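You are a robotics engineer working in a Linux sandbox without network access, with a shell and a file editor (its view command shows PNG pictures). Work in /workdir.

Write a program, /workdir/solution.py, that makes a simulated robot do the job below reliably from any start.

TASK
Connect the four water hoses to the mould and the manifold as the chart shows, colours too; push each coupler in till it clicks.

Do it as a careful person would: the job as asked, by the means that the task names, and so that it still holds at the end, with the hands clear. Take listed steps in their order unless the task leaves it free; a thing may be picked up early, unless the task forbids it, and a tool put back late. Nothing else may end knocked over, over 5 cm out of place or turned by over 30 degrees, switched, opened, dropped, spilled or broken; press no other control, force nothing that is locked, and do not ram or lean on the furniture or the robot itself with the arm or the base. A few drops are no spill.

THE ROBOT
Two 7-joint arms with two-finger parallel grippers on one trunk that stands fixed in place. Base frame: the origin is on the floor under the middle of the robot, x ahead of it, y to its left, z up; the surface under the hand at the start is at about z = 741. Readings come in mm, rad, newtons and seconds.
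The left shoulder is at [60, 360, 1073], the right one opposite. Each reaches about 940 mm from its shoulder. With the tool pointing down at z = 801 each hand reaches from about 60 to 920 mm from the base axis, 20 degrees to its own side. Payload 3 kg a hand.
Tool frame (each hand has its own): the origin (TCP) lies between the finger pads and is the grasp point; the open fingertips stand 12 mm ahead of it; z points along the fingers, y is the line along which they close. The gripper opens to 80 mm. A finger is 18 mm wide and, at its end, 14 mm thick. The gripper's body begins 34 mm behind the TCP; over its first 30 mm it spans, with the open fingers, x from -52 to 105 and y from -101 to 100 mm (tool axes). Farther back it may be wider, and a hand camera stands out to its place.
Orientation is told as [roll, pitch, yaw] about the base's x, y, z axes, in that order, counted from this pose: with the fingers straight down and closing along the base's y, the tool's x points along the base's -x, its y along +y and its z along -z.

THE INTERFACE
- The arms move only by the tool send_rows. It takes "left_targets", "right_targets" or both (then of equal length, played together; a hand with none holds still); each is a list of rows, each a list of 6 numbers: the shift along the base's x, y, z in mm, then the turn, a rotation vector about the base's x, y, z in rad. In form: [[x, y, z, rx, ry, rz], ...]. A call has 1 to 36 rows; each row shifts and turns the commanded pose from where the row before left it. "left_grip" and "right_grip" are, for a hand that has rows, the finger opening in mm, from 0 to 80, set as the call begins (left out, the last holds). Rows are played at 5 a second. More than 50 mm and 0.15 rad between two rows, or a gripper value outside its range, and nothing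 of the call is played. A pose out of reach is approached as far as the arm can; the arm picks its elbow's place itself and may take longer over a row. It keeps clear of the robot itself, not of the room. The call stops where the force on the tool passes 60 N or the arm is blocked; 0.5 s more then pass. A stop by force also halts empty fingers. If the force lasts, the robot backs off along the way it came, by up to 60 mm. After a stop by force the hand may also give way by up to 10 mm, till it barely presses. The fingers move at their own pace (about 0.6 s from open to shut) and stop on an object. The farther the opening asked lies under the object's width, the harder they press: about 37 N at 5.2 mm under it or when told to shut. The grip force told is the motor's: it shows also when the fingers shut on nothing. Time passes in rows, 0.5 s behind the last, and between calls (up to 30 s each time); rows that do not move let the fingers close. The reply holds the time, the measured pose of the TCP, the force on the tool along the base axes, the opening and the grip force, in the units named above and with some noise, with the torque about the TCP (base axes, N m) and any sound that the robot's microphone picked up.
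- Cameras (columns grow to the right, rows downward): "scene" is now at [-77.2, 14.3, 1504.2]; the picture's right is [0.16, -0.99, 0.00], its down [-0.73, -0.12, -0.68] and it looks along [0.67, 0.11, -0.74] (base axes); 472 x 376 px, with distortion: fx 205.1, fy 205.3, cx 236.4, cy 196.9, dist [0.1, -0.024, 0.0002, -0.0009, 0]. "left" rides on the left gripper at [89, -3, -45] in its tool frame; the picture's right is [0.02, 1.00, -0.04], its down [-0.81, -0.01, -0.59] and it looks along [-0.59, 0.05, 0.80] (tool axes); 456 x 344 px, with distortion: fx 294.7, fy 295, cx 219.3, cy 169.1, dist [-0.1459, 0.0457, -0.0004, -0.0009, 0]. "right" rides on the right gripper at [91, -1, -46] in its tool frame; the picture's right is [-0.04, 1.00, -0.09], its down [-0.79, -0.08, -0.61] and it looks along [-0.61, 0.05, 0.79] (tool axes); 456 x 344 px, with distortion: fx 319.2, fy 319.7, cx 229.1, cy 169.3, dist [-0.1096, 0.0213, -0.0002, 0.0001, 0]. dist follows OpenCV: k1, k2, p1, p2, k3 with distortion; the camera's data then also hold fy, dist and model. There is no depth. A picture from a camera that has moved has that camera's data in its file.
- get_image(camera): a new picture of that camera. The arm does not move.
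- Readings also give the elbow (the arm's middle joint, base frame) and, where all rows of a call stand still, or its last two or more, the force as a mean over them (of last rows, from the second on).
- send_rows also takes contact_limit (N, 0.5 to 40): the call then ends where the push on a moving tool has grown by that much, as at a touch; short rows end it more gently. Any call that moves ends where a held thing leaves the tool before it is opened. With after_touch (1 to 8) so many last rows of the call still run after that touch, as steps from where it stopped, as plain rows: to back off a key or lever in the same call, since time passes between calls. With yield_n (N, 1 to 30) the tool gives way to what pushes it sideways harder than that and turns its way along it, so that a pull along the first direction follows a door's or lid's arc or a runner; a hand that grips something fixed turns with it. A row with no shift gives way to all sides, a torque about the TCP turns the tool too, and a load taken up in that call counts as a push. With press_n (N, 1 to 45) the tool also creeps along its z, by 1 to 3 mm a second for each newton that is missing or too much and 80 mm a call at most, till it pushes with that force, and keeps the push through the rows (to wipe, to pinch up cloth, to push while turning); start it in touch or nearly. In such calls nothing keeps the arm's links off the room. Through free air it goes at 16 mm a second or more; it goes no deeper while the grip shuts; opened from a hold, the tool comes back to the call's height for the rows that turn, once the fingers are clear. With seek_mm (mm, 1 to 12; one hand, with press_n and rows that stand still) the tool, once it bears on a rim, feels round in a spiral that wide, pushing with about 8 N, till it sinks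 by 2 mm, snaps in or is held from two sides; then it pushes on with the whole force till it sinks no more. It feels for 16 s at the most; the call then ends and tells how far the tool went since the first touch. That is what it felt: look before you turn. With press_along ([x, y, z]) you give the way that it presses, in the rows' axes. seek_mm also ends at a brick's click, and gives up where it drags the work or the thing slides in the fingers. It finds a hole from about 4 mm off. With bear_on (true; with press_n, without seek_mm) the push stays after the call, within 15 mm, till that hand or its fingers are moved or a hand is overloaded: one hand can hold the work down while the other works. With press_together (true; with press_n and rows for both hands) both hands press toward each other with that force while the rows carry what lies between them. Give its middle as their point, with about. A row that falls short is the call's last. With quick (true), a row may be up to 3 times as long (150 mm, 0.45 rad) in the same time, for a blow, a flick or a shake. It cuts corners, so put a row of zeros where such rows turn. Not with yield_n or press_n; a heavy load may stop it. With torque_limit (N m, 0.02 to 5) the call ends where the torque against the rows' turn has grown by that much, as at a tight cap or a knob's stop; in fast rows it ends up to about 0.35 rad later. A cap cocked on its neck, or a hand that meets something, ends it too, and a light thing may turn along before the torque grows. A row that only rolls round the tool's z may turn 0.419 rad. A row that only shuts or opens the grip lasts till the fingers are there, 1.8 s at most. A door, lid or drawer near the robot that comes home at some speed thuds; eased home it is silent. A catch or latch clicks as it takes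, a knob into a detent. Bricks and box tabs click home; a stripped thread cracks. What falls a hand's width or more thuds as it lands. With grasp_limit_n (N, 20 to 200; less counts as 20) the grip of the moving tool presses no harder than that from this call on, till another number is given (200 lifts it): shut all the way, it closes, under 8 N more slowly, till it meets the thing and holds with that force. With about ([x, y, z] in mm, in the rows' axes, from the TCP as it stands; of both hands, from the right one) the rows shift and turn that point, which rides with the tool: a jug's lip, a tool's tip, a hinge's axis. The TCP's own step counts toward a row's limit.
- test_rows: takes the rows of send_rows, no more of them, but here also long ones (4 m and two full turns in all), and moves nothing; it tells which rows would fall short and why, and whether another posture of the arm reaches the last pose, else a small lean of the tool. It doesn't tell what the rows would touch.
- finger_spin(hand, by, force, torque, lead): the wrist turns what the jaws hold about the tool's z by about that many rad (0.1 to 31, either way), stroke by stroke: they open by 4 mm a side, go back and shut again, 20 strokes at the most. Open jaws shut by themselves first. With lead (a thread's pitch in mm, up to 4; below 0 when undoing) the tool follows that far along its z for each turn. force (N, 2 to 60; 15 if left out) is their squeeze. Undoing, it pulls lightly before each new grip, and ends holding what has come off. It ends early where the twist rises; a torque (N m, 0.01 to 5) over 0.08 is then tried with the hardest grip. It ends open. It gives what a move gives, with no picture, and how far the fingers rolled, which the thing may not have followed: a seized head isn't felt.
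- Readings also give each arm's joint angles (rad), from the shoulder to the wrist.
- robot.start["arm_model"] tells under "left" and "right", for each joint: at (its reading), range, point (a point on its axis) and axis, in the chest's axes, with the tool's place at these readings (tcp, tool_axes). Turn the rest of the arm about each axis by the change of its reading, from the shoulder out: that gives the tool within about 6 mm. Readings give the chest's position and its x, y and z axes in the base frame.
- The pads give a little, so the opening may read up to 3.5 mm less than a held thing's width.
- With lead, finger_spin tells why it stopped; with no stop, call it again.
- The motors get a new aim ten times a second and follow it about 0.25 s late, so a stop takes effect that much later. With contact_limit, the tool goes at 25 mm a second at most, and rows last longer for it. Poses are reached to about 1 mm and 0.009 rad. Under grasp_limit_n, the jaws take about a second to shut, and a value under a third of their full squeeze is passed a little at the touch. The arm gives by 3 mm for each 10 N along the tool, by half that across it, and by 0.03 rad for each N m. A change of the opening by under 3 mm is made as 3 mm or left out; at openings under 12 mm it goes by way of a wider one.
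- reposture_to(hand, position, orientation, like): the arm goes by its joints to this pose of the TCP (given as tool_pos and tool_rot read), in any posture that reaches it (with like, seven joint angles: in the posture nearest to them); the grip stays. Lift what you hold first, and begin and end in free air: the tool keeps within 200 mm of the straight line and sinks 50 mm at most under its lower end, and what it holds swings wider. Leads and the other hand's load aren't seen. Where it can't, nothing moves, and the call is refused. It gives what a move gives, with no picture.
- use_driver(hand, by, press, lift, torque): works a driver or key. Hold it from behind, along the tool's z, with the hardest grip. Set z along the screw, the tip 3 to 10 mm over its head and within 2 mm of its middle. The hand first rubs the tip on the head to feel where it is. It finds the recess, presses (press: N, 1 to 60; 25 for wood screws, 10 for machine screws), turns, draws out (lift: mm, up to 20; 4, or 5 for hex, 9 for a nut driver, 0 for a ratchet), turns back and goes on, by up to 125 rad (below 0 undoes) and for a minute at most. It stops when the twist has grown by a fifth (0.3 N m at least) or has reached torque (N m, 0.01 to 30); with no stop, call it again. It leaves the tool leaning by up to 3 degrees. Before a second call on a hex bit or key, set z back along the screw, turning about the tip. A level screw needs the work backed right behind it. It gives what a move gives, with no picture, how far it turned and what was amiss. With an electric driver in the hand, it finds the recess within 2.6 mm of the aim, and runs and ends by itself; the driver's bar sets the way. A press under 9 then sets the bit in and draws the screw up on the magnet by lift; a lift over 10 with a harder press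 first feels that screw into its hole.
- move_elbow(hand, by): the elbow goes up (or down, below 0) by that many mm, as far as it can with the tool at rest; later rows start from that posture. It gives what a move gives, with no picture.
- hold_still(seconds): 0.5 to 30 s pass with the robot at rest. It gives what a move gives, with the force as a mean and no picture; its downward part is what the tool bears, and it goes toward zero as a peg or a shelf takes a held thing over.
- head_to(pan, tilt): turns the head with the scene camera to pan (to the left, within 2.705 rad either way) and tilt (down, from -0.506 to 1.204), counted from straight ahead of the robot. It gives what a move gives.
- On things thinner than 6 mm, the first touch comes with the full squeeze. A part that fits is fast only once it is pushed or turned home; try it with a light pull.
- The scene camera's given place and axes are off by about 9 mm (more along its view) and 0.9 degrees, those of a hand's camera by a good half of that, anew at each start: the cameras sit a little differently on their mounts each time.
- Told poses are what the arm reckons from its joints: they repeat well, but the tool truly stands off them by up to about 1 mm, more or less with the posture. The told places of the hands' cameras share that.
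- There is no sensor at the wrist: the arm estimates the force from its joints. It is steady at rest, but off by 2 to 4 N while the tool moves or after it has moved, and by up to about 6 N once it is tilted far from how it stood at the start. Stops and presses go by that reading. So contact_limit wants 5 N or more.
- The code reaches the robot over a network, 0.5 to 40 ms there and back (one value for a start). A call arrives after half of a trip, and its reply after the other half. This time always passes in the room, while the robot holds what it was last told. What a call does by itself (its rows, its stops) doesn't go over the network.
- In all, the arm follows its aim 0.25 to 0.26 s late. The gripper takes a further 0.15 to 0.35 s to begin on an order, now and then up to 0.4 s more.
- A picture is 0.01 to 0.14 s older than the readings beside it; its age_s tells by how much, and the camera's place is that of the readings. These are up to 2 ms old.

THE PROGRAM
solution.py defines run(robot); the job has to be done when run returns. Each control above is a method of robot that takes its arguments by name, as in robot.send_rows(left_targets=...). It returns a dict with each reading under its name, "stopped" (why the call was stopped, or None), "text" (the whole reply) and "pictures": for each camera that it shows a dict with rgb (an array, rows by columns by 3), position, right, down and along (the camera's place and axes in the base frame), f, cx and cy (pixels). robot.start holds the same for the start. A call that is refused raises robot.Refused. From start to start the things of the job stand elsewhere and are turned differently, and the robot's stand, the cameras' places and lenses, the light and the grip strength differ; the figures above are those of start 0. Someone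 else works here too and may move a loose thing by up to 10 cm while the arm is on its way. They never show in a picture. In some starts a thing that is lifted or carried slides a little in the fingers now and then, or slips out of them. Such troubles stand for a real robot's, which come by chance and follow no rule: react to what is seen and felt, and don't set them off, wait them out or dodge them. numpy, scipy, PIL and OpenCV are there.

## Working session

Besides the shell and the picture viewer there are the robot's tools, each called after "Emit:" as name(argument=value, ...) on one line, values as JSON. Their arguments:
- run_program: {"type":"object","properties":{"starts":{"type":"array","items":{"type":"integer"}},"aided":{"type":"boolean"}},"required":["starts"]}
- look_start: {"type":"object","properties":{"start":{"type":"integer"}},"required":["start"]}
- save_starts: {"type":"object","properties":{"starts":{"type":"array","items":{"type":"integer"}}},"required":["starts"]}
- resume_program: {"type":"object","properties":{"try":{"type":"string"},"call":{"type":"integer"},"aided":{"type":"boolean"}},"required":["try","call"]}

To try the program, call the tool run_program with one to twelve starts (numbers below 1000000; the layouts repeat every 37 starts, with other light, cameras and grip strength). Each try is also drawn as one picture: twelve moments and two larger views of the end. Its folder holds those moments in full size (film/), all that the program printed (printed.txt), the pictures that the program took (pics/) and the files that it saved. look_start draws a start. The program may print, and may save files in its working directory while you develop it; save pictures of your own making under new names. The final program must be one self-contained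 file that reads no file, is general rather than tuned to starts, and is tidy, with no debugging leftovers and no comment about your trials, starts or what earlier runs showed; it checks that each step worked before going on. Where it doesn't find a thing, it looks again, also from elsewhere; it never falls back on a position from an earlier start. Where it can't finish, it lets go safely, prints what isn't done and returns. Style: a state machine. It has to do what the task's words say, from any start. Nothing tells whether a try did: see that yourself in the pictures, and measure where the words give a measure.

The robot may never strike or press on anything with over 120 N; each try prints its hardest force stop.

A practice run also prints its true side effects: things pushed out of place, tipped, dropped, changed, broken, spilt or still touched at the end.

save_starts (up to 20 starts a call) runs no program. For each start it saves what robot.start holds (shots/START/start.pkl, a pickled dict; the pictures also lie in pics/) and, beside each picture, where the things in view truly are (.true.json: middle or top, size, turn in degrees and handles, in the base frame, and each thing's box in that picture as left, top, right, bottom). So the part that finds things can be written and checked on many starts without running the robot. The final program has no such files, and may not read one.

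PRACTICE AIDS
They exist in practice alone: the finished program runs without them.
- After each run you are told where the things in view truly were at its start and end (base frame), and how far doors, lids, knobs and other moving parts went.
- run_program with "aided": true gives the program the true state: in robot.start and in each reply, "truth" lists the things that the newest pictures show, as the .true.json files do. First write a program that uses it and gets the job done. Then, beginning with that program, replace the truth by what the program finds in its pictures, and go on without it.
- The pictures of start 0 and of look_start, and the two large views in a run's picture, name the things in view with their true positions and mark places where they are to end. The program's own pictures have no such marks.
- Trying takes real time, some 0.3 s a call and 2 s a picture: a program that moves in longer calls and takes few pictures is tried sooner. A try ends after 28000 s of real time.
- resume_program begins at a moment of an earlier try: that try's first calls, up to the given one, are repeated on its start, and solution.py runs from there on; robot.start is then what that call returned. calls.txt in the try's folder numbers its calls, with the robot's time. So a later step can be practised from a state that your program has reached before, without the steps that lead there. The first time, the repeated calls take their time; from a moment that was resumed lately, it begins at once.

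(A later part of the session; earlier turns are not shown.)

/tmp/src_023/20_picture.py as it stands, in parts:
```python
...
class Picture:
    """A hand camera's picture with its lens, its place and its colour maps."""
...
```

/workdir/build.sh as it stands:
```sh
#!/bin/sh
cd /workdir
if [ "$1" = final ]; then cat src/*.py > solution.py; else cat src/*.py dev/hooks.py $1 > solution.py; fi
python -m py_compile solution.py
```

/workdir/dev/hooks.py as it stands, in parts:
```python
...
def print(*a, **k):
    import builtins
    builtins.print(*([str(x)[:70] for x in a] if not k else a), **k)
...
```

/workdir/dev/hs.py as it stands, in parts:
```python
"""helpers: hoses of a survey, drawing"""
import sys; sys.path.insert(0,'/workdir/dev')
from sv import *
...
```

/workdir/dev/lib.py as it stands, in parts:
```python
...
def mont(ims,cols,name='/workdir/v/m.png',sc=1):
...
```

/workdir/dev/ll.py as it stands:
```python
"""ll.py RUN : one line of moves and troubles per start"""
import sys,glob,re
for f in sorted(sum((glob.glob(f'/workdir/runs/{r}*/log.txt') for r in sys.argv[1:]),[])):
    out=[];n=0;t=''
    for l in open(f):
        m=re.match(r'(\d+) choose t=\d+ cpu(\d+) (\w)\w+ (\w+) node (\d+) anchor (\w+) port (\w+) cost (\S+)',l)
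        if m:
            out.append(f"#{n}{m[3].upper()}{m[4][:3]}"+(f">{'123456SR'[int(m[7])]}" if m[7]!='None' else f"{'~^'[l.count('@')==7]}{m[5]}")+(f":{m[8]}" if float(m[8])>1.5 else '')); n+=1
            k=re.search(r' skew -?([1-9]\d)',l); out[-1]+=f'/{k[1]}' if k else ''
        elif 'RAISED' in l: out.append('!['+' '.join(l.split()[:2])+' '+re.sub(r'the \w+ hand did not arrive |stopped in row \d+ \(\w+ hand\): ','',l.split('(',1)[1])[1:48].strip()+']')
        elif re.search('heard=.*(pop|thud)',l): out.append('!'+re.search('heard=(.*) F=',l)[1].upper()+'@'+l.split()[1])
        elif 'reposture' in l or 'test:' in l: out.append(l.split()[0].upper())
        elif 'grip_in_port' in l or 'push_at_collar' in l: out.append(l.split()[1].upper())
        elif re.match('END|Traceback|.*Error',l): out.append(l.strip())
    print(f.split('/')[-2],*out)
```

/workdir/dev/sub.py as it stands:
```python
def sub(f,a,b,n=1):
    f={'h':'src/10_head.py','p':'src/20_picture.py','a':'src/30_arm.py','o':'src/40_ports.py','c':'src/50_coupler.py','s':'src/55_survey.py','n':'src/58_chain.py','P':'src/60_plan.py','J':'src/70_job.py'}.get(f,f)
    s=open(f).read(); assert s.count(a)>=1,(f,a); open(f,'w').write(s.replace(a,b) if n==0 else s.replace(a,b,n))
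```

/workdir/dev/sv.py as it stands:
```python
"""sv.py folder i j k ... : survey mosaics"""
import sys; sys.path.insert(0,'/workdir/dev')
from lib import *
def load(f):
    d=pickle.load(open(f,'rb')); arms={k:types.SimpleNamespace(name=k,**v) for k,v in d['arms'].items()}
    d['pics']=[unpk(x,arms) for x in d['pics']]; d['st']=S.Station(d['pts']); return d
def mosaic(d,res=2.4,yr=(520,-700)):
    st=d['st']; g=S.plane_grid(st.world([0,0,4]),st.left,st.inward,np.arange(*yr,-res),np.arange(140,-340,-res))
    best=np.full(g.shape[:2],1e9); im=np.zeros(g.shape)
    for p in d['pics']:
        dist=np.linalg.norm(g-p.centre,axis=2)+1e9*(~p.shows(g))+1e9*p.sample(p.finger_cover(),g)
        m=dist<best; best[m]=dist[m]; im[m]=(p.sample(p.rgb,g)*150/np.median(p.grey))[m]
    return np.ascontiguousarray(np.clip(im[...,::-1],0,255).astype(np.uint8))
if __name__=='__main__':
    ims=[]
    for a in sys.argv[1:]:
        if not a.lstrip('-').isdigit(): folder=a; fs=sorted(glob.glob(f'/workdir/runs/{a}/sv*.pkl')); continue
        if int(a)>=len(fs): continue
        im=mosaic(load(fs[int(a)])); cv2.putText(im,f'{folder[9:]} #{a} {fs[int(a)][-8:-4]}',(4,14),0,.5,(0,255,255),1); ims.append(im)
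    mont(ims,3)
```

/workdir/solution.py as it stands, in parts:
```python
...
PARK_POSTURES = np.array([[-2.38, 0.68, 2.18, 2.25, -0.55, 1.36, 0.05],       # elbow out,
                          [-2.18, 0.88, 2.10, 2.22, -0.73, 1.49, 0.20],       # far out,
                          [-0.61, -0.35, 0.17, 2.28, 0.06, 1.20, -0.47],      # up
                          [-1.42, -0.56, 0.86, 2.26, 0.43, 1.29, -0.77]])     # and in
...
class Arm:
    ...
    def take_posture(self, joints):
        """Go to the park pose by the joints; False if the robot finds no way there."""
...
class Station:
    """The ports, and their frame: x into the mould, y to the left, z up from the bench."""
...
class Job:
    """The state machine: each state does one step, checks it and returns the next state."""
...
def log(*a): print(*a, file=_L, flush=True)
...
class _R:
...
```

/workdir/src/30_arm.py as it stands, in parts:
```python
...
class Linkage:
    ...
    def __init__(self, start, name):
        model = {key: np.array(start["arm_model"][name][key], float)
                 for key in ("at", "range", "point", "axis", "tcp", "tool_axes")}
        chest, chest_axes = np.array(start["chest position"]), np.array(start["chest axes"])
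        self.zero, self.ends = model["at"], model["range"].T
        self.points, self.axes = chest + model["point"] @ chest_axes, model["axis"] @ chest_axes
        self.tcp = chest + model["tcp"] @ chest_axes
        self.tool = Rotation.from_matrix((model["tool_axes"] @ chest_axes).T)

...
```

Emit:
run_program(starts=[45,82,41,171,78,130])

```text
start 45: the program ran to its end; ended at 1179 s after 663 calls; force stops 0; side effects: none; picture: runs/024_start45/film.png
truly, at the start (base frame, mm): blue water hose middle [525.0, 13.0, 744.0]; blue hose coupler middle [566.0, 209.0, 747.0], turned -41.0 degrees; blue hose coupler middle [617.0, -178.0, 747.0], turned -143.0 degrees; red water hose middle [456.0, 44.0, 744.0]; red hose coupler middle [519.0, 239.0, 747.0], turned -33.0 degrees; red hose coupler middle [544.0, -133.0, 747.0], turned -128.0 degrees; black water hose middle [625.0, 453.0, 744.0]; black hose coupler middle [710.0, 374.0, 747.0], turned -150.0 degrees; black hose coupler middle [660.0, 346.0, 747.0], turned -144.0 degrees; black water hose middle [500.0, -377.0, 744.0]; black hose coupler middle [581.0, -288.0, 747.0], turned -71.0 degrees; black hose coupler middle [629.0, -399.0, 747.0], turned -78.0 degrees
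truly, at the end (base frame, mm): blue water hose middle [612.0, -32.0, 770.0]; blue hose coupler middle [715.0, 88.0, 790.0], turned -88.0 degrees; blue hose coupler middle [723.0, -145.0, 790.0], turned -88.0 degrees; red water hose middle [609.0, -112.0, 773.0]; red hose coupler middle [718.0, -8.0, 790.0], turned -88.0 degrees; red hose coupler middle [725.0, -211.0, 790.0], turned -88.0 degrees; black water hose middle [603.0, 180.0, 778.0]; black hose coupler middle [711.0, 232.0, 790.0], turned -88.0 degrees; black hose coupler middle [714.0, 136.0, 790.0], turned -88.0 degrees; black water hose middle [608.0, 108.0, 776.0]; black hose coupler middle [712.0, 184.0, 790.0], turned -88.0 degrees; black hose coupler middle [717.0, 40.0, 790.0], turned -88.0 degrees
Setback: the hose is not where it was
Setback: the hose is not where it was
Setback: the hose is not where it was
Setback: the hose is not where it was
All four hoses are connected.

start 82: the program ran to its end; ended at 883 s after 487 calls; force stops 0; side effects: none; picture: runs/024_start82/film.png
truly, at the start (base frame, mm): blue water hose middle [540.0, 15.0, 744.0]; blue hose coupler middle [569.0, 226.0, 747.0], turned -25.0 degrees; blue hose coupler middle [620.0, -183.0, 747.0], turned -143.0 degrees; red water hose middle [456.0, 45.0, 744.0]; red hose coupler middle [515.0, 243.0, 747.0], turned -30.0 degrees; red hose coupler middle [544.0, -134.0, 747.0], turned -128.0 degrees; black water hose middle [625.0, 453.0, 744.0]; black hose coupler middle [710.0, 374.0, 747.0], turned -150.0 degrees; black hose coupler middle [661.0, 346.0, 747.0], turned -143.0 degrees; black water hose middle [501.0, -379.0, 744.0]; black hose coupler middle [582.0, -287.0, 747.0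], turned -68.0 degrees; black hose coupler middle [629.0, -399.0, 747.0], turned -78.0 degrees
truly, at the end (base frame, mm): blue water hose middle [612.0, -32.0, 771.0]; blue hose coupler middle [715.0, 88.0, 791.0], turned -88.0 degrees; blue hose coupler middle [723.0, -145.0, 791.0], turned -88.0 degrees; red water hose middle [609.0, -112.0, 774.0]; red hose coupler middle [718.0, -8.0, 791.0], turned -88.0 degrees; red hose coupler middle [725.0, -211.0, 791.0], turned -88.0 degrees; black water hose middle [603.0, 179.0, 778.0]; black hose coupler middle [711.0, 232.0, 791.0], turned -88.0 degrees; black hose coupler middle [714.0, 136.0, 791.0], turned -88.0 degrees; black water hose middle [608.0, 108.0, 776.0]; black hose coupler middle [712.0, 184.0, 791.0], turned -88.0 degrees; black hose coupler middle [717.0, 40.0, 791.0], turned -88.0 degrees
Setback: the hose is not where it was
All four hoses are connected.

start 41: the program ran to its end; ended at 1013 s after 556 calls; force stops 0; side effects: none; picture: runs/024_start41/film.png
truly, at the start (base frame, mm): blue water hose middle [474.0, 68.0, 737.0]; blue hose coupler middle [508.0, 273.0, 740.0], turned -26.0 degrees; blue hose coupler middle [569.0, -117.0, 740.0], turned -137.0 degrees; red water hose middle [399.0, 105.0, 737.0]; red hose coupler middle [448.0, 314.0, 740.0], turned -25.0 degrees; red hose coupler middle [458.0, -100.0, 740.0], turned -150.0 degrees; black water hose middle [447.0, 323.0, 752.0]; black hose coupler middle [524.0, 410.0, 740.0], turned -64.0 degrees; black hose coupler middle [564.0, 329.0, 740.0], turned -64.0 degrees; black water hose middle [610.0, -310.0, 737.0]; black hose coupler middle [665.0, -206.0, 740.0], turned -52.0 degrees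; black hose coupler middle [722.0, -268.0, 740.0], turned -48.0 degrees
truly, at the end (base frame, mm): blue water hose middle [512.0, 46.0, 763.0]; blue hose coupler middle [612.0, 168.0, 784.0], turned -87.0 degrees; blue hose coupler middle [625.0, -65.0, 784.0], turned -87.0 degrees; red water hose middle [511.0, -35.0, 766.0]; red hose coupler middle [617.0, 72.0, 784.0], turned -87.0 degrees; red hose coupler middle [628.0, -131.0, 784.0], turned -87.0 degrees; black water hose middle [500.0, 259.0, 793.0]; black hose coupler middle [605.0, 312.0, 784.0], turned -87.0 degrees; black hose coupler middle [610.0, 216.0, 784.0], turned -87.0 degrees; black water hose middle [504.0, 186.0, 770.0]; black hose coupler middle [607.0, 264.0, 784.0], turned -87.0 degrees; black hose coupler middle [615.0, 120.0, 784.0], turned -87.0 degrees
All four hoses are connected.

start 171: the program ran to its end; ended at 978 s after 514 calls; force stops 0; side effects: none; picture: runs/024_start171/film.png
truly, at the start (base frame, mm): blue water hose middle [709.0, 129.0, 739.0]; blue hose coupler middle [706.0, 348.0, 742.0], turned 6.0 degrees; blue hose coupler middle [612.0, -51.0, 742.0], turned 121.0 degrees; red water hose middle [619.0, 116.0, 745.0]; red hose coupler middle [513.0, 304.0, 743.0], turned 51.0 degrees; red hose coupler middle [638.0, -101.0, 744.0], turned 169.0 degrees; black water hose middle [528.0, 297.0, 739.0]; black hose coupler middle [621.0, 345.0, 742.0], turned -90.0 degrees; black hose coupler middle [643.0, 312.0, 742.0], turned -60.0 degrees; black water hose middle [537.0, -246.0, 739.0]; black hose coupler middle [656.0, -185.0, 742.0], turned -85.0 degrees; black hose coupler middle [632.0, -334.0, 742.0], turned -107.0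 degrees
truly, at the end (base frame, mm): blue water hose middle [609.0, 56.0, 767.0]; blue hose coupler middle [710.0, 178.0, 786.0], turned -87.0 degrees; blue hose coupler middle [722.0, -54.0, 786.0], turned -87.0 degrees; red water hose middle [610.0, -26.0, 762.0]; red hose coupler middle [715.0, 83.0, 786.0], turned -87.0 degrees; red hose coupler middle [725.0, -120.0, 786.0], turned -87.0 degrees; black water hose middle [596.0, 268.0, 773.0]; black hose coupler middle [703.0, 322.0, 786.0], turned -87.0 degrees; black hose coupler middle [708.0, 226.0, 786.0], turned -87.0 degrees; black water hose middle [603.0, 197.0, 772.0]; black hose coupler middle [706.0, 274.0, 786.0], turned -87.0 degrees; black hose coupler middle [713.0, 130.0, 786.0], turned -87.0 degrees
All four hoses are connected.

start 78: the program ran to its end; ended at 907 s after 512 calls; force stops 0; side effects: none; picture: runs/024_start78/film.png
truly, at the start (base frame, mm): blue water hose middle [474.0, 67.0, 737.0]; blue hose coupler middle [508.0, 271.0, 740.0], turned -27.0 degrees; blue hose coupler middle [569.0, -119.0, 740.0], turned -138.0 degrees; red water hose middle [398.0, 103.0, 737.0]; red hose coupler middle [449.0, 310.0, 740.0], turned -27.0 degrees; red hose coupler middle [458.0, -100.0, 740.0], turned -149.0 degrees; black water hose middle [447.0, 323.0, 752.0]; black hose coupler middle [524.0, 410.0, 740.0], turned -64.0 degrees; black hose coupler middle [564.0, 329.0, 740.0], turned -64.0 degrees; black water hose middle [611.0, -309.0, 737.0]; black hose coupler middle [666.0, -204.0, 740.0], turned -51.0 degrees; black hose coupler middle [722.0, -267.0, 740.0], turned -48.0 degrees
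truly, at the end (base frame, mm): blue water hose middle [512.0, 46.0, 763.0]; blue hose coupler middle [612.0, 168.0, 784.0], turned -87.0 degrees; blue hose coupler middle [625.0, -64.0, 784.0], turned -87.0 degrees; red water hose middle [511.0, -35.0, 766.0]; red hose coupler middle [617.0, 72.0, 784.0], turned -87.0 degrees; red hose coupler middle [628.0, -130.0, 784.0], turned -87.0 degrees; black water hose middle [500.0, 259.0, 793.0]; black hose coupler middle [605.0, 312.0, 784.0], turned -87.0 degrees; black hose coupler middle [610.0, 216.0, 784.0], turned -87.0 degrees; black water hose middle [504.0, 186.0, 771.0]; black hose coupler middle [607.0, 264.0, 784.0], turned -87.0 degrees; black hose coupler middle [615.0, 120.0, 784.0], turned -87.0 degrees
All four hoses are connected.

start 130: the program ran to its end; ended at 1012 s after 567 calls; force stops 0; side effects: none; picture: runs/024_start130/film.png
truly, at the start (base frame, mm): blue water hose middle [400.0, 162.0, 736.0]; blue hose coupler middle [491.0, 362.0, 740.0], turned -35.0 degrees; blue hose coupler middle [381.0, -57.0, 740.0], turned -177.0 degrees; red water hose middle [487.0, 61.0, 736.0]; red hose coupler middle [498.0, 283.0, 740.0], turned -8.0 degrees; red hose coupler middle [526.0, -157.0, 740.0], turned -167.0 degrees; black water hose middle [635.0, 363.0, 736.0]; black hose coupler middle [709.0, 448.0, 740.0], turned -61.0 degrees; black hose coupler middle [734.0, 412.0, 740.0], turned -38.0 degrees; black water hose middle [411.0, -343.0, 736.0]; black hose coupler middle [424.0, -228.0, 740.0], turned -25.0 degrees; black hose coupler middle [495.0, -259.0, 740.0], turned -27.0 degrees; water chart middle [900.0, 191.0, 856.0], turned -78.0 degrees
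truly, at the end (base frame, mm): blue water hose middle [478.0, 0.0, 765.0]; blue hose coupler middle [588.0, 114.0, 783.0], turned -91.0 degrees; blue hose coupler middle [583.0, -119.0, 783.0], turned -91.0 degrees; red water hose middle [473.0, -81.0, 761.0]; red hose coupler middle [586.0, 18.0, 783.0], turned -91.0 degrees; red hose coupler middle [582.0, -185.0, 783.0], turned -91.0 degrees; black water hose middle [481.0, 212.0, 771.0]; black hose coupler middle [591.0, 258.0, 783.0], turned -91.0 degrees; black hose coupler middle [589.0, 162.0, 783.0], turned -91.0 degrees; black water hose middle [482.0, 140.0, 769.0]; black hose coupler middle [590.0, 210.0, 783.0], turned -91.0 degrees; black hose coupler middle [587.0, 66.0, 783.0], turned -91.0 degrees
All four hoses are connected.
```

```bash
cd /workdir && python dev/ll.py 024
```

```text
024_start130 #0Rred~3/25 #1Rred>R #2Lred>6 #3Rblu>S #4Lblu>4 TEST: TEST: TEST: #5Rbla^8:1.7 #6Rbla>5 PUSH_AT_COLLAR #7Lbla>2 #8Lbla^8:1.7 #9Lbla>3 #10Lbla>1 END moves 11 setbacks 0 seated 8
024_start171 #0Rblu>S:3.2 #1Lblu>4 #2Rred>R #3Lred>6 #4Lbla^7:2.5 #5Lbla^7:1.7 #6Lbla>5 #7Lbla>2 #8Lbla>3 #9Lbla>1 END moves 10 setbacks 0 seated 8
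024_start41 #0Lblu>4 #1Rblu~0/25 #2Rblu>S #3Lbla^7 #4Rred>R #5Lred>6 #6Rbla^7 #7Lbla>5 #8Lbla>2 #9Lbla>3 #10Lbla>1 END moves 11 setbacks 0 seated 8
024_start45 #0Rblu>S PUSH_AT_COLLAR #1Lblu>4 PUSH_AT_COLLAR #2Rred>R PUSH_AT_COLLAR #3Lred>6 PUSH_AT_COLLAR #4Rbla^7 ![303 take_hose the hose is not where it was') [-292.3 -503.] #5Rbla^7 ![327 take_hose the hose is not where it was') [-328.1 -517.6] #6Rbla^7:4.7 ![351 take_hose the hose is not where it was') [-192.3 -496.6] #7Rbla^8:1.7 ![376 take_hose the hose is not where it was') [-310.4 -475.3] #8Rbla^8:1.7 #9Lbla>5 PUSH_AT_COLLAR #10Lbla>2 PUSH_AT_COLLAR #11Lbla>3 PUSH_AT_COLLAR #12Lbla>1 PUSH_AT_COLLAR END moves 13 setbacks 4 seated 8
024_start78 #0Lblu>4 #1Rblu>S #2Rred>R #3Lred>6 #4Lbla^7:2.5 #5Rbla^7:1.7 #6Lbla>5 #7Lbla>2 #8Lbla>3 #9Lbla>1 END moves 10 setbacks 0 seated 8
024_start82 #0Rblu>S #1Lblu>4 #2Rred>R #3Lred>6 #4Rbla^7 ![250 take_hose the hose is not where it was') [-314.4 -513.7] #5Rbla^8:1.7 #6Lbla>5 #7Lbla>2 #8Lbla>3 #9Lbla>1 END moves 10 setbacks 1 seated 8
```

```bash
cd /workdir && cat > /tmp/t.py <<'E'
import sys,json,types; sys.path.insert(0,'/workdir/dev')
from hs import *
f0='/workdir/runs/024_start45'
ims=[]
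for f in sorted(glob.glob(f0+'/pics/*_right.png')):
    n=int(f.split('/')[-1][:3])
    if not 340<=n<=470: continue
    j=json.load(open(f[:-4]+'.json')); j=j.get('camera',j) if isinstance(j.get('camera'),dict) else j
    if j['position'][2]>1000: continue
    j['rgb']=cv2.imread(f)[...,::-1]
    p=S.Picture(j,types.SimpleNamespace(width=80,mount_error=np.zeros(6)))
    m=cv2.GaussianBlur(p.maps['black'],(0,0),3.5)
    a=np.hstack([cv2.imread(f),cv2.cvtColor((m*255).astype(np.uint8),cv2.COLOR_GRAY2BGR)])
    ims.append(cv2.putText(cv2.resize(a,None,fx=.42,fy=.42,interpolation=cv2.INTER_AREA),str(n),(4,14),0,.5,(0,255,255)))
mont(ims,4)
E
python /tmp/t.py
```

```text
(no output)
```

View /workdir/v/m.png

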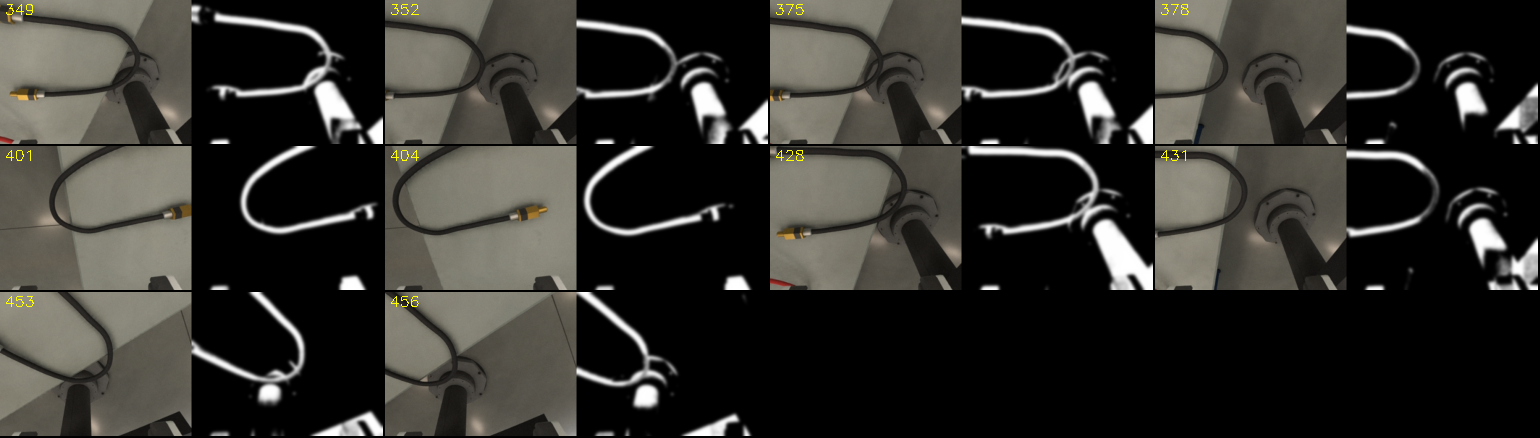

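```bash
cd /workdir && cat > /tmp/e.py <<'E'
import sys; sys.path.insert(0,'dev')
from sub import sub
sub('s','np.arange(-14, 15), np.arange(max(lowest','np.arange(-18, 19), np.arange(max(lowest')
sub('s','if score.max() > 0.5 else None','if score.max() > 0.35 else None')
E
python /tmp/e.py; ./build.sh final; wc -l solution.py; grep -n "print(\|open(\|pickle\|truth\|time\." solution.py; grep -n "#" solution.py | grep -iE "start|trial|run |try|earlier|tuned|debug" ; tail -5 solution.py
```

```text
1810 solution.py
1433:                print(f"Setback: {trouble}")
1437:                print(f"Giving up: {trouble}")
1799:            print(f"The hands could not be parked: {trouble}")
1804:            print("All four hoses are connected.")
1806:            print("Not done:", ", ".join(undone) or "all four hoses")
            print("Not done:", ", ".join(undone) or "all four hoses")


def run(robot):
    Job(robot).run()
```

Emit:
run_program(starts=[45,119])

```text
start 45: the program ran to its end; ended at 3227 s after 1907 calls; force stops 1, the hardest at 60 N; side effects: none; picture: runs/025_start45/film.png
truly, at the start (base frame, mm): blue water hose middle [525.0, 13.0, 744.0]; blue hose coupler middle [566.0, 209.0, 747.0], turned -41.0 degrees; blue hose coupler middle [617.0, -178.0, 747.0], turned -143.0 degrees; red water hose middle [456.0, 44.0, 744.0]; red hose coupler middle [519.0, 239.0, 747.0], turned -33.0 degrees; red hose coupler middle [544.0, -133.0, 747.0], turned -128.0 degrees; black water hose middle [625.0, 453.0, 744.0]; black hose coupler middle [710.0, 374.0, 747.0], turned -150.0 degrees; black hose coupler middle [660.0, 346.0, 747.0], turned -144.0 degrees; black water hose middle [500.0, -377.0, 744.0]; black hose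 coupler middle [581.0, -288.0, 747.0], turned -71.0 degrees; black hose coupler middle [629.0, -399.0, 747.0], turned -78.0 degrees
truly, at the end (base frame, mm): blue water hose middle [612.0, -31.0, 769.0]; blue hose coupler middle [715.0, 88.0, 790.0], turned -88.0 degrees; blue hose coupler middle [723.0, -145.0, 791.0], turned -88.0 degrees; red water hose middle [609.0, -112.0, 773.0]; red hose coupler middle [718.0, -8.0, 791.0], turned -88.0 degrees; red hose coupler middle [725.0, -211.0, 791.0], turned -88.0 degrees; black water hose middle [576.0, 192.0, 761.0]; black hose coupler middle [609.0, 341.0, 747.0], turned -34.0 degrees; black hose coupler middle [714.0, 136.0, 790.0], turned -88.0 degrees; black water hose middle [609.0, 108.0, 773.0]; black hose coupler middle [712.0, 184.0, 790.0], turned -88.0 degrees; black hose coupler middle [717.0, 40.0, 790.0], turned -88.0 degrees
Setback: the hose is not where it was
Giving up: too many attempts
Not done: black hose to 1, black hose to 3, black hose to 2, black hose to 5, blue hose to 4, blue hose to SUPPLY

start 119: the program ran to its end; ended at 893 s after 490 calls; force stops 0; side effects: none; picture: runs/025_start119/film.png
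truly, at the start (base frame, mm): blue water hose middle [535.0, 9.0, 744.0]; blue hose coupler middle [567.0, 217.0, 747.0], turned -28.0 degrees; blue hose coupler middle [621.0, -186.0, 747.0], turned -141.0 degrees; red water hose middle [457.0, 44.0, 744.0]; red hose coupler middle [515.0, 242.0, 747.0], turned -31.0 degrees; red hose coupler middle [544.0, -137.0, 747.0], turned -130.0 degrees; black water hose middle [626.0, 454.0, 744.0]; black hose coupler middle [710.0, 375.0, 747.0], turned -152.0 degrees; black hose coupler middle [661.0, 346.0, 747.0], turned -143.0 degrees; black water hose middle [500.0, -377.0, 744.0]; black hose coupler middle [581.0, -287.0, 747.0], turned -70.0 degrees; black hose coupler middle [629.0, -400.0, 747.0], turned -79.0 degrees
truly, at the end (base frame, mm): blue water hose middle [612.0, -32.0, 771.0]; blue hose coupler middle [715.0, 88.0, 791.0], turned -88.0 degrees; blue hose coupler middle [723.0, -145.0, 791.0], turned -88.0 degrees; red water hose middle [609.0, -112.0, 774.0]; red hose coupler middle [718.0, -8.0, 791.0], turned -88.0 degrees; red hose coupler middle [725.0, -211.0, 791.0], turned -88.0 degrees; black water hose middle [603.0, 180.0, 779.0]; black hose coupler middle [711.0, 232.0, 791.0], turned -88.0 degrees; black hose coupler middle [714.0, 136.0, 791.0], turned -88.0 degrees; black water hose middle [608.0, 108.0, 776.0]; black hose coupler middle [712.0, 184.0, 791.0], turned -88.0 degrees; black hose coupler middle [717.0, 40.0, 791.0], turned -88.0 degrees
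Setback: the hose is not where it was
All four hoses are connected.
```

```bash
cd /workdir/runs/025_start45 && ls | head; head -3 calls.txt | cut -c1-300; grep -ciE "pop" calls.txt; grep -iE "pop|snap|thud|stopped" calls.txt | cut -c1-230 | head -60
```

```text
calls.txt
film
film.png
pics
printed.txt
solution.py
1 2.4 s send_rows
2 4.9 s send_rows
3 5.6 s send_rows
0
```

View /workdir/runs/025_start45/film.png

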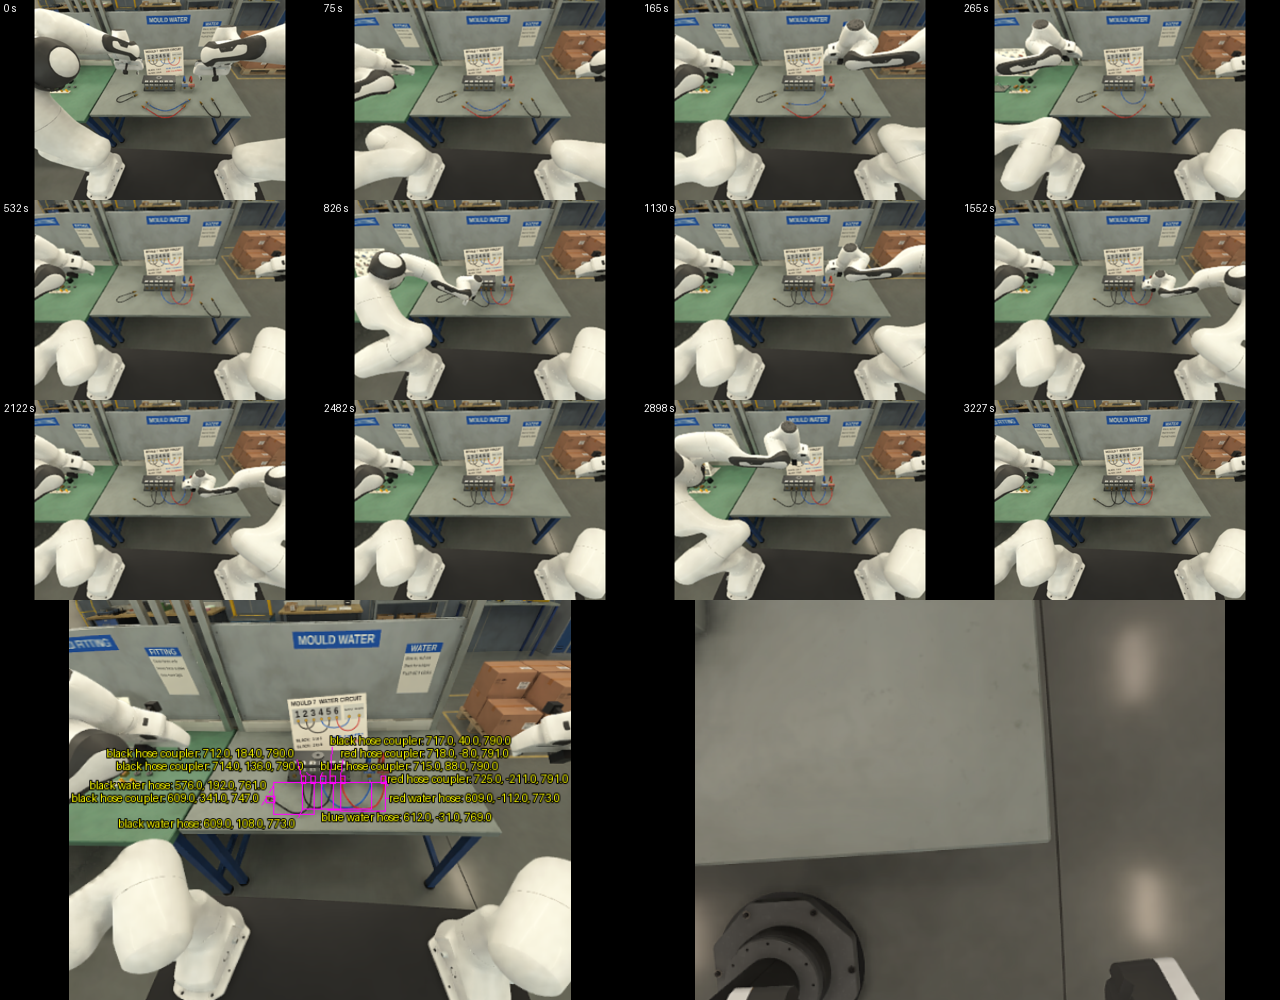

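```bash
cd /workdir/runs/025_start45 && awk '{ $1="";$2=""; print}' calls.txt | sort | uniq -c; python - <<'E'
L=[l.split() for l in open('calls.txt')]
# compact view: R = reposture, T = test, i = image, . = rows
s=''; 
for n,t,_,k,*r in L[:1000]:
    if k=='reposture_to': s+=f'\n{n} {t}s '
    s+={'send_rows':'.','get_image':'i','test_rows':'T','reposture_to':'R'}[k]
print(s)
E
cat /workdir/dev/snap.py | head -30
```

```text
    230   s get_image
     45   s reposture_to
   1587   s send_rows
     45   s test_rows
...i..i..i..i..i..i..i..i..i..i....i..i..i..i..i..i..i..i..i..i..i...i..i.
75 98.4s RT...i..i.........i...........................i..i...i..i.
133 190.3s RT...i..i..............i........................i..i...i..i.
193 282.6s RT...i..i........i.....................i..i...i..i.
244 369.1s RT...i..i...........i......................i..i...i..i.
299 481.9s RT...i..i...i..i...i..i.
323 537.0s RT...i..i.....................i..i...i..i.
365 641.3s RT...i..i..........i............................i..i...i..i.
425 742.1s RT...i..i................i..i...i..i.
462 807.4s RT...i..i...........i........................i..i...i..i.
519 894.5s RT...i..i...........i......................i..i...i..i.
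574 986.7s RT.............................i..i...i..i.
617 1057.4s RT.........................i..i...i..i.
656 1124.4s RT...................i..i...i..i.
689 1180.3s RT............................i..i...i..i.
731 1250.8s RT..............................i..i...i..i.
775 1322.2s RT..........................i..i...i..i.
815 1388.4s RT............................i..i...i..i.
857 1456.8s RT...........................i..i...i..i.
898 1524.6s RT..............................i..i...i..i.
942 1594.7s RT........................i..i...i..i.
980 1660.7s RT...................
import glob,re,sys,numpy as np
for f in sorted(sum((glob.glob(f'/workdir/runs/{r}*/log.txt') for r in sys.argv[1:]),[])):
    out=[]
    J={int(l.split()[0]):l.split('|') for l in open(f[:-7]+'joints.txt')}
    for l in open(f):
        m=re.search(r'choose.* (\w)\w+ (\w+) node \d+ anchor (\w+) port (\d)',l)
        if m: tag=m[1].upper()+'123456SR'[int(m[4])]+("" if m[3]=='None' else "'")
        m=re.search(r'line_up .* at \[\s*(\S+)',l)
        if m: home=float(m[1])+5+13.9
        m=re.search(r'call (\d+) stopped=it sank.*heard=(\w+).* at \[\s*(\S+)',l)
        if m: out.append(f"{tag}{float(m[3])-home:+.1f}"+('' if m[2]=='snap' else '?'))
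        m=re.match(r'(\d+) push_home',l)
        if m:
            n=int(m[1]); out[-1]+='('+','.join(f"{-float(J[k][2].split()[0]):.0f}" for k in (n+1,n+3,n+5) if k in J and float(J[k][3])<22)+('FAIL' if 'RAISED' in l else '')+')'
    print(f.split('/')[-2],*out)
```

```bash
cd /workdir && awk 'NR>=539 && NR<=605 {printf "%s:%.1f%s ", $1, $2-p, ($4=="send_rows"?"":$4)} {p=$2}' runs/025_start45/calls.txt; echo; ls dev; cat > dev/resume45.py <<'E'

def run(robot):
    global _J
    import glob
    print(robot.start.get('heard'), robot.start.get('stopped'), end='\n')
    d = pickle.load(open(sorted(glob.glob('/workdir/runs/024_start45/sv*.pkl'))[-1], 'rb')) if False else _STATE
    _J = J = Job(_R(robot))
    J.station = Station(np.array(d['pts'])); J.circuit = [('black',0,2),('black',1,4),('blue',3,6),('red',5,7)]
    for a in J.arms: a.mount_error = np.array(d['mount'][a.name])
    J.find_mould = J.survey
    for a in J.arms: a.take_posture(PARK_POSTURES[0])
    try: J.run()
    except Exception: log(traceback.format_exc()); raise
    log('END moves', _J.moves, 'setbacks', _J.setbacks, 'seated', len(_J.seated))
MOST_MOVES = 10
E
python - <<'E'
import pickle,glob
d=pickle.load(open(sorted(glob.glob('/workdir/runs/024_start45/sv*.pkl'))[-1],'rb'))
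open('/workdir/dev/resume45.py','a').write('_STATE = '+repr(dict(pts=d['pts'].tolist(),mount={k:v['mount_error'].tolist() for k,v in d['arms'].items()}))+'\n')
E
sed -i 's/    _J = J = Job(_R(robot))/    R = _R(robot); R.start = dict(robot.start, pictures={n: robot.get_image(camera=n)["pictures"][n] for n in ("left", "right")})\n    _J = J = Job(R)/' dev/resume45.py; cp solution.py /tmp/sol_025_final.py; ./build.sh dev/resume45.py
```

```text
539:0.0get_image 540:2.2 541:1.7 542:0.9 543:0.9 544:4.1 545:1.9 546:1.1 547:2.2 548:1.9 549:0.9 550:0.9 551:0.9 552:1.0 553:1.9 554:1.9 555:1.1 556:1.9 557:1.3 558:2.1 559:1.6 560:1.7 561:0.7 562:0.0get_image 563:2.6 564:0.7 565:0.0get_image 566:2.1 567:2.9 568:1.5 569:0.0get_image 570:2.2 571:0.7 572:0.0get_image 573:3.0 574:4.5reposture_to 575:0.1test_rows 576:5.7 577:3.0 578:2.3 579:0.9 580:0.9 581:1.9 582:2.0 583:1.9 584:1.9 585:1.9 586:1.9 587:1.2 588:1.9 589:1.1 590:1.7 591:1.9 592:1.0 593:0.9 594:0.9 595:0.9 596:1.9 597:1.9 598:1.1 599:2.0 600:1.3 601:2.1 602:1.5 603:1.7 604:0.7 605:0.0get_image 
cases.py
collect.py
err.py
err2.py
fitm.py
hooks.py
hs.py
kin.py
lg.sh
lib.py
ll.py
mv.py
near.py
near2.py
offline.py
old_plan.py
pinch.py
post.py
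snap.py
sub.py
sv.py
why.py
```

Emit:
resume_program(try="025_start45", call=573)

```text
start 45: the program ran to its end; ended at 1644 s after 391 calls; force stops 0; side effects: none; picture: runs/026_start45/film.png
truly, at the start (base frame, mm): blue water hose middle [525.0, 13.0, 744.0]; blue hose coupler middle [566.0, 209.0, 747.0], turned -41.0 degrees; blue hose coupler middle [617.0, -178.0, 747.0], turned -143.0 degrees; red water hose middle [456.0, 44.0, 744.0]; red hose coupler middle [519.0, 239.0, 747.0], turned -33.0 degrees; red hose coupler middle [544.0, -133.0, 747.0], turned -128.0 degrees; black water hose middle [625.0, 453.0, 744.0]; black hose coupler middle [710.0, 374.0, 747.0], turned -150.0 degrees; black hose coupler middle [660.0, 346.0, 747.0], turned -144.0 degrees; black water hose middle [500.0, -377.0, 744.0]; black hose coupler middle [581.0, -288.0, 747.0], turned -71.0 degrees; black hose coupler middle [629.0, -399.0, 747.0], turned -78.0 degrees
truly, at the end (base frame, mm): blue water hose middle [612.0, -32.0, 769.0]; blue hose coupler middle [715.0, 88.0, 790.0], turned -88.0 degrees; blue hose coupler middle [723.0, -145.0, 790.0], turned -88.0 degrees; red water hose middle [609.0, -112.0, 773.0]; red hose coupler middle [718.0, -8.0, 791.0], turned -88.0 degrees; red hose coupler middle [725.0, -211.0, 791.0], turned -88.0 degrees; black water hose middle [576.0, 192.0, 761.0]; black hose coupler middle [609.0, 341.0, 747.0], turned -34.0 degrees; black hose coupler middle [714.0, 136.0, 790.0], turned -88.0 degrees; black water hose middle [609.0, 108.0, 774.0]; black hose coupler middle [712.0, 184.0, 790.0], turned -88.0 degrees; black hose coupler middle [717.0, 40.0, 790.0], turned -88.0 degrees
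None None
Giving up: too many attempts
Not done: black hose to 1, black hose to 3, black hose to 2, black hose to 5, bl
```

```bash
cd /workdir && grep -v ease runs/026_start45/log.txt | cut -c1-170 | head -40; awk '$1>=21 && $1<=48' runs/026_start45/joints.txt | awk -F'|' '{split($1,a," "); print a[1], $2, "|", $3, "|", $4}'
```

```text
2 survey t=1015 cpu0 2:0.4/0.77 1:0.0/0.76 4:0.2/0.71 3:-0.5/0.93 6:-1.1/0.94 5:0.2/0.97 7:-0.9/0.99
15 grip_in_port t=1035 cpu0 
    call 29 stopped=None heard=pop F=[-2.0, 0.0, 0.2] at [ -14.6 -323.    59.8] w=18.9
22 push_home t=1049 cpu0 
    call 35 stopped=None heard=snap F=[-17.6, -3.9, 2.8] at [ -42.7 -323.1   59.3] w=10.6
30 push_at_collar t=1058 cpu0 
40 survey t=1080 cpu0 2:-0.1/0.79 1:-0.2/0.77 4:0.0/0.73 3:-0.8/0.93 6:-1.2/0.94 5:-0.1/0.98 7:-1.5/0.99
53 grip_in_port t=1105 cpu0 
    call 65 stopped=None heard=pop F=[-27.8, -4.5, 4.3] at [ -12.5 -322.9   59.6] w=16.6
64 push_home t=1118 cpu0 
    call 80 stopped=None heard=snap F=[-21.3, -3.7, 4.8] at [ -42.6 -323.4   58.9] w=10.6
72 push_at_collar t=1131 cpu0 
85 survey t=1151 cpu0 2:-0.1/0.78 1:-0.2/0.77 4:0.0/0.72 3:-0.8/0.94 6:-1.1/0.94 5:0.1/0.98 7:-1.5/1.00
98 grip_in_port t=1175 cpu0 
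    call 110 stopped=None heard=pop F=[-30.5, -4.5, 5.6] at [ -12.4 -323.2   60.1] w=16.6
109 push_home t=1189 cpu0 
    call 123 stopped=None heard=snap F=[-20.8, -5.2, 3.7] at [ -42.9 -323.2   59.7] w=10.6
117 push_at_collar t=1200 cpu0 
128 survey t=1220 cpu0 2:-0.1/0.77 1:-0.2/0.76 4:-0.1/0.69 3:-0.8/0.94 6:-1.1/0.93 5:0.1/0.98 7:-1.5/1.00
141 grip_in_port t=1242 cpu0 
    call 150 stopped=None heard=pop F=[-29.3, -4.7, 4.1] at [ -12.7 -323.1   59.2] w=17.0
149 push_home t=1255 cpu0 
    call 162 stopped=None heard=snap F=[-18.1, -1.7, 4.0] at [ -42.8 -323.    59.2] w=10.6
157 push_at_collar t=1265 cpu0 
167 survey t=1285 cpu0 2:0.1/0.76 1:0.1/0.78 4:0.1/0.70 3:-0.5/0.93 6:-1.1/0.93 5:0.4/0.98 7:-1.4/0.99
180 grip_in_port t=1306 cpu0 
187 push_home t=1320 cpu0 
199 survey t=1340 cpu0 2:0.0/0.77 1:0.1/0.77 4:0.1/0.73 3:-0.6/0.94 6:-1.1/0.94 5:0.1/0.98 7:-1.2/0.99
212 grip_in_port t=1365 cpu0 
    call 224 stopped=None heard=pop F=[-21.7, -5.5, 5.4] at [ -12.8 -120.2   59.7] w=18.9
223 push_home t=1378 cpu0 
    call 236 stopped=None heard=snap F=[-19.4, -9.2, 5.2] at [ -43.1 -119.9   59.2] w=10.6
231 push_at_collar t=1388 cpu0 
241 survey t=1411 cpu0 2:-0.2/0.79 1:0.0/0.76 4:-0.1/0.70 3:-0.6/0.94 6:-1.1/0.93 5:0.0/0.98 7:-1.4/0.99
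254 grip_in_port t=1434 cpu0 
    call 270 stopped=None heard=pop F=[-1.0, -0.1, 0.8] at [ -14.5 -323.4   58.5] w=16.6
263 push_home t=1448 cpu0 
    call 275 stopped=None heard=snap F=[-20.5, -4.8, 3.4] at [ -42.7 -323.2   59.3] w=10.6
271 push_at_collar t=1457 cpu0 
280 survey t=1478 cpu0 2:0.0/0.78 1:0.1/0.75 4:0.2/0.70 3:-0.5/0.94 6:-1.1/0.94 5:0.1/0.97 7:-1.5/1.00
21  720.4 -210.5 798.1  |  -3.3 1.0 0.4  |  28.5
22  720.3 -210.5 798.1  |  -3.2 1.1 0.6  |  18.9
23  723.3 -210.5 798.2  |  -24.8 -4.3 1.9  |  18.9
24  723.4 -210.5 798.3  |  -44.1 -9.1 4.9  |  18.9
25  723.4 -210.5 798.3  |  -50.7 -10.7 5.4  |  18.9
26  723.4 -210.5 798.3  |  -53.8 -11.5 6.1  |  18.9
27  723.4 -210.5 798.3  |  -53.8 -11.4 6.1  |  18.9
28  723.2 -210.5 798.2  |  -2.1 -1.8 0.1  |  18.9
29  721.3 -210.7 798.6  |  -2.0 0.0 0.2  |  18.9
30  721.3 -210.7 798.6  |  -2.0 0.0 0.2  |  18.9
31  721.3 -209.9 798.6  |  -2.7 0.2 0.1  |  29.1
32  688.9 -212.4 798.1  |  -1.2 1.3 0.6  |  29.1
33  688.2 -212.0 798.2  |  -2.1 1.5 0.6  |  29.1
34  688.2 -211.9 798.1  |  -2.1 1.7 0.7  |  10.6
35  693.2 -211.6 798.1  |  -17.6 -3.9 2.8  |  10.6
36  693.1 -211.9 798.3  |  -3.8 -1.0 0.8  |  10.6
37  693.3 -211.8 797.4  |  -4.4 0.6 0.5  |  29.4
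38  680.8 -212.3 842.6  |  -3.0 -0.1 -0.8  |  29.4
39  680.8 -212.1 842.5  |  -3.1 -0.1 -0.8  |  79.7
40  680.7 -212.6 941.4  |  -1.7 2.0 0.7  |  79.7
41  640.3 -179.5 1128.9  |  -2.7 0.3 -1.3  |  79.7
42  640.3 -179.4 1128.5  |  -3.0 0.7 -1.1  |  79.7
44  691.6 -429.5 1128.3  |  -1.9 1.1 2.3  |  79.7
45  691.5 -429.6 1128.1  |  -1.8 0.1 1.5  |  79.7
47  470.6 -539.4 1129.9  |  -2.0 2.0 -0.5  |  79.7
48  665.1 443.0 1129.1  |  1.3 -0.8 0.1  |  80.0
```

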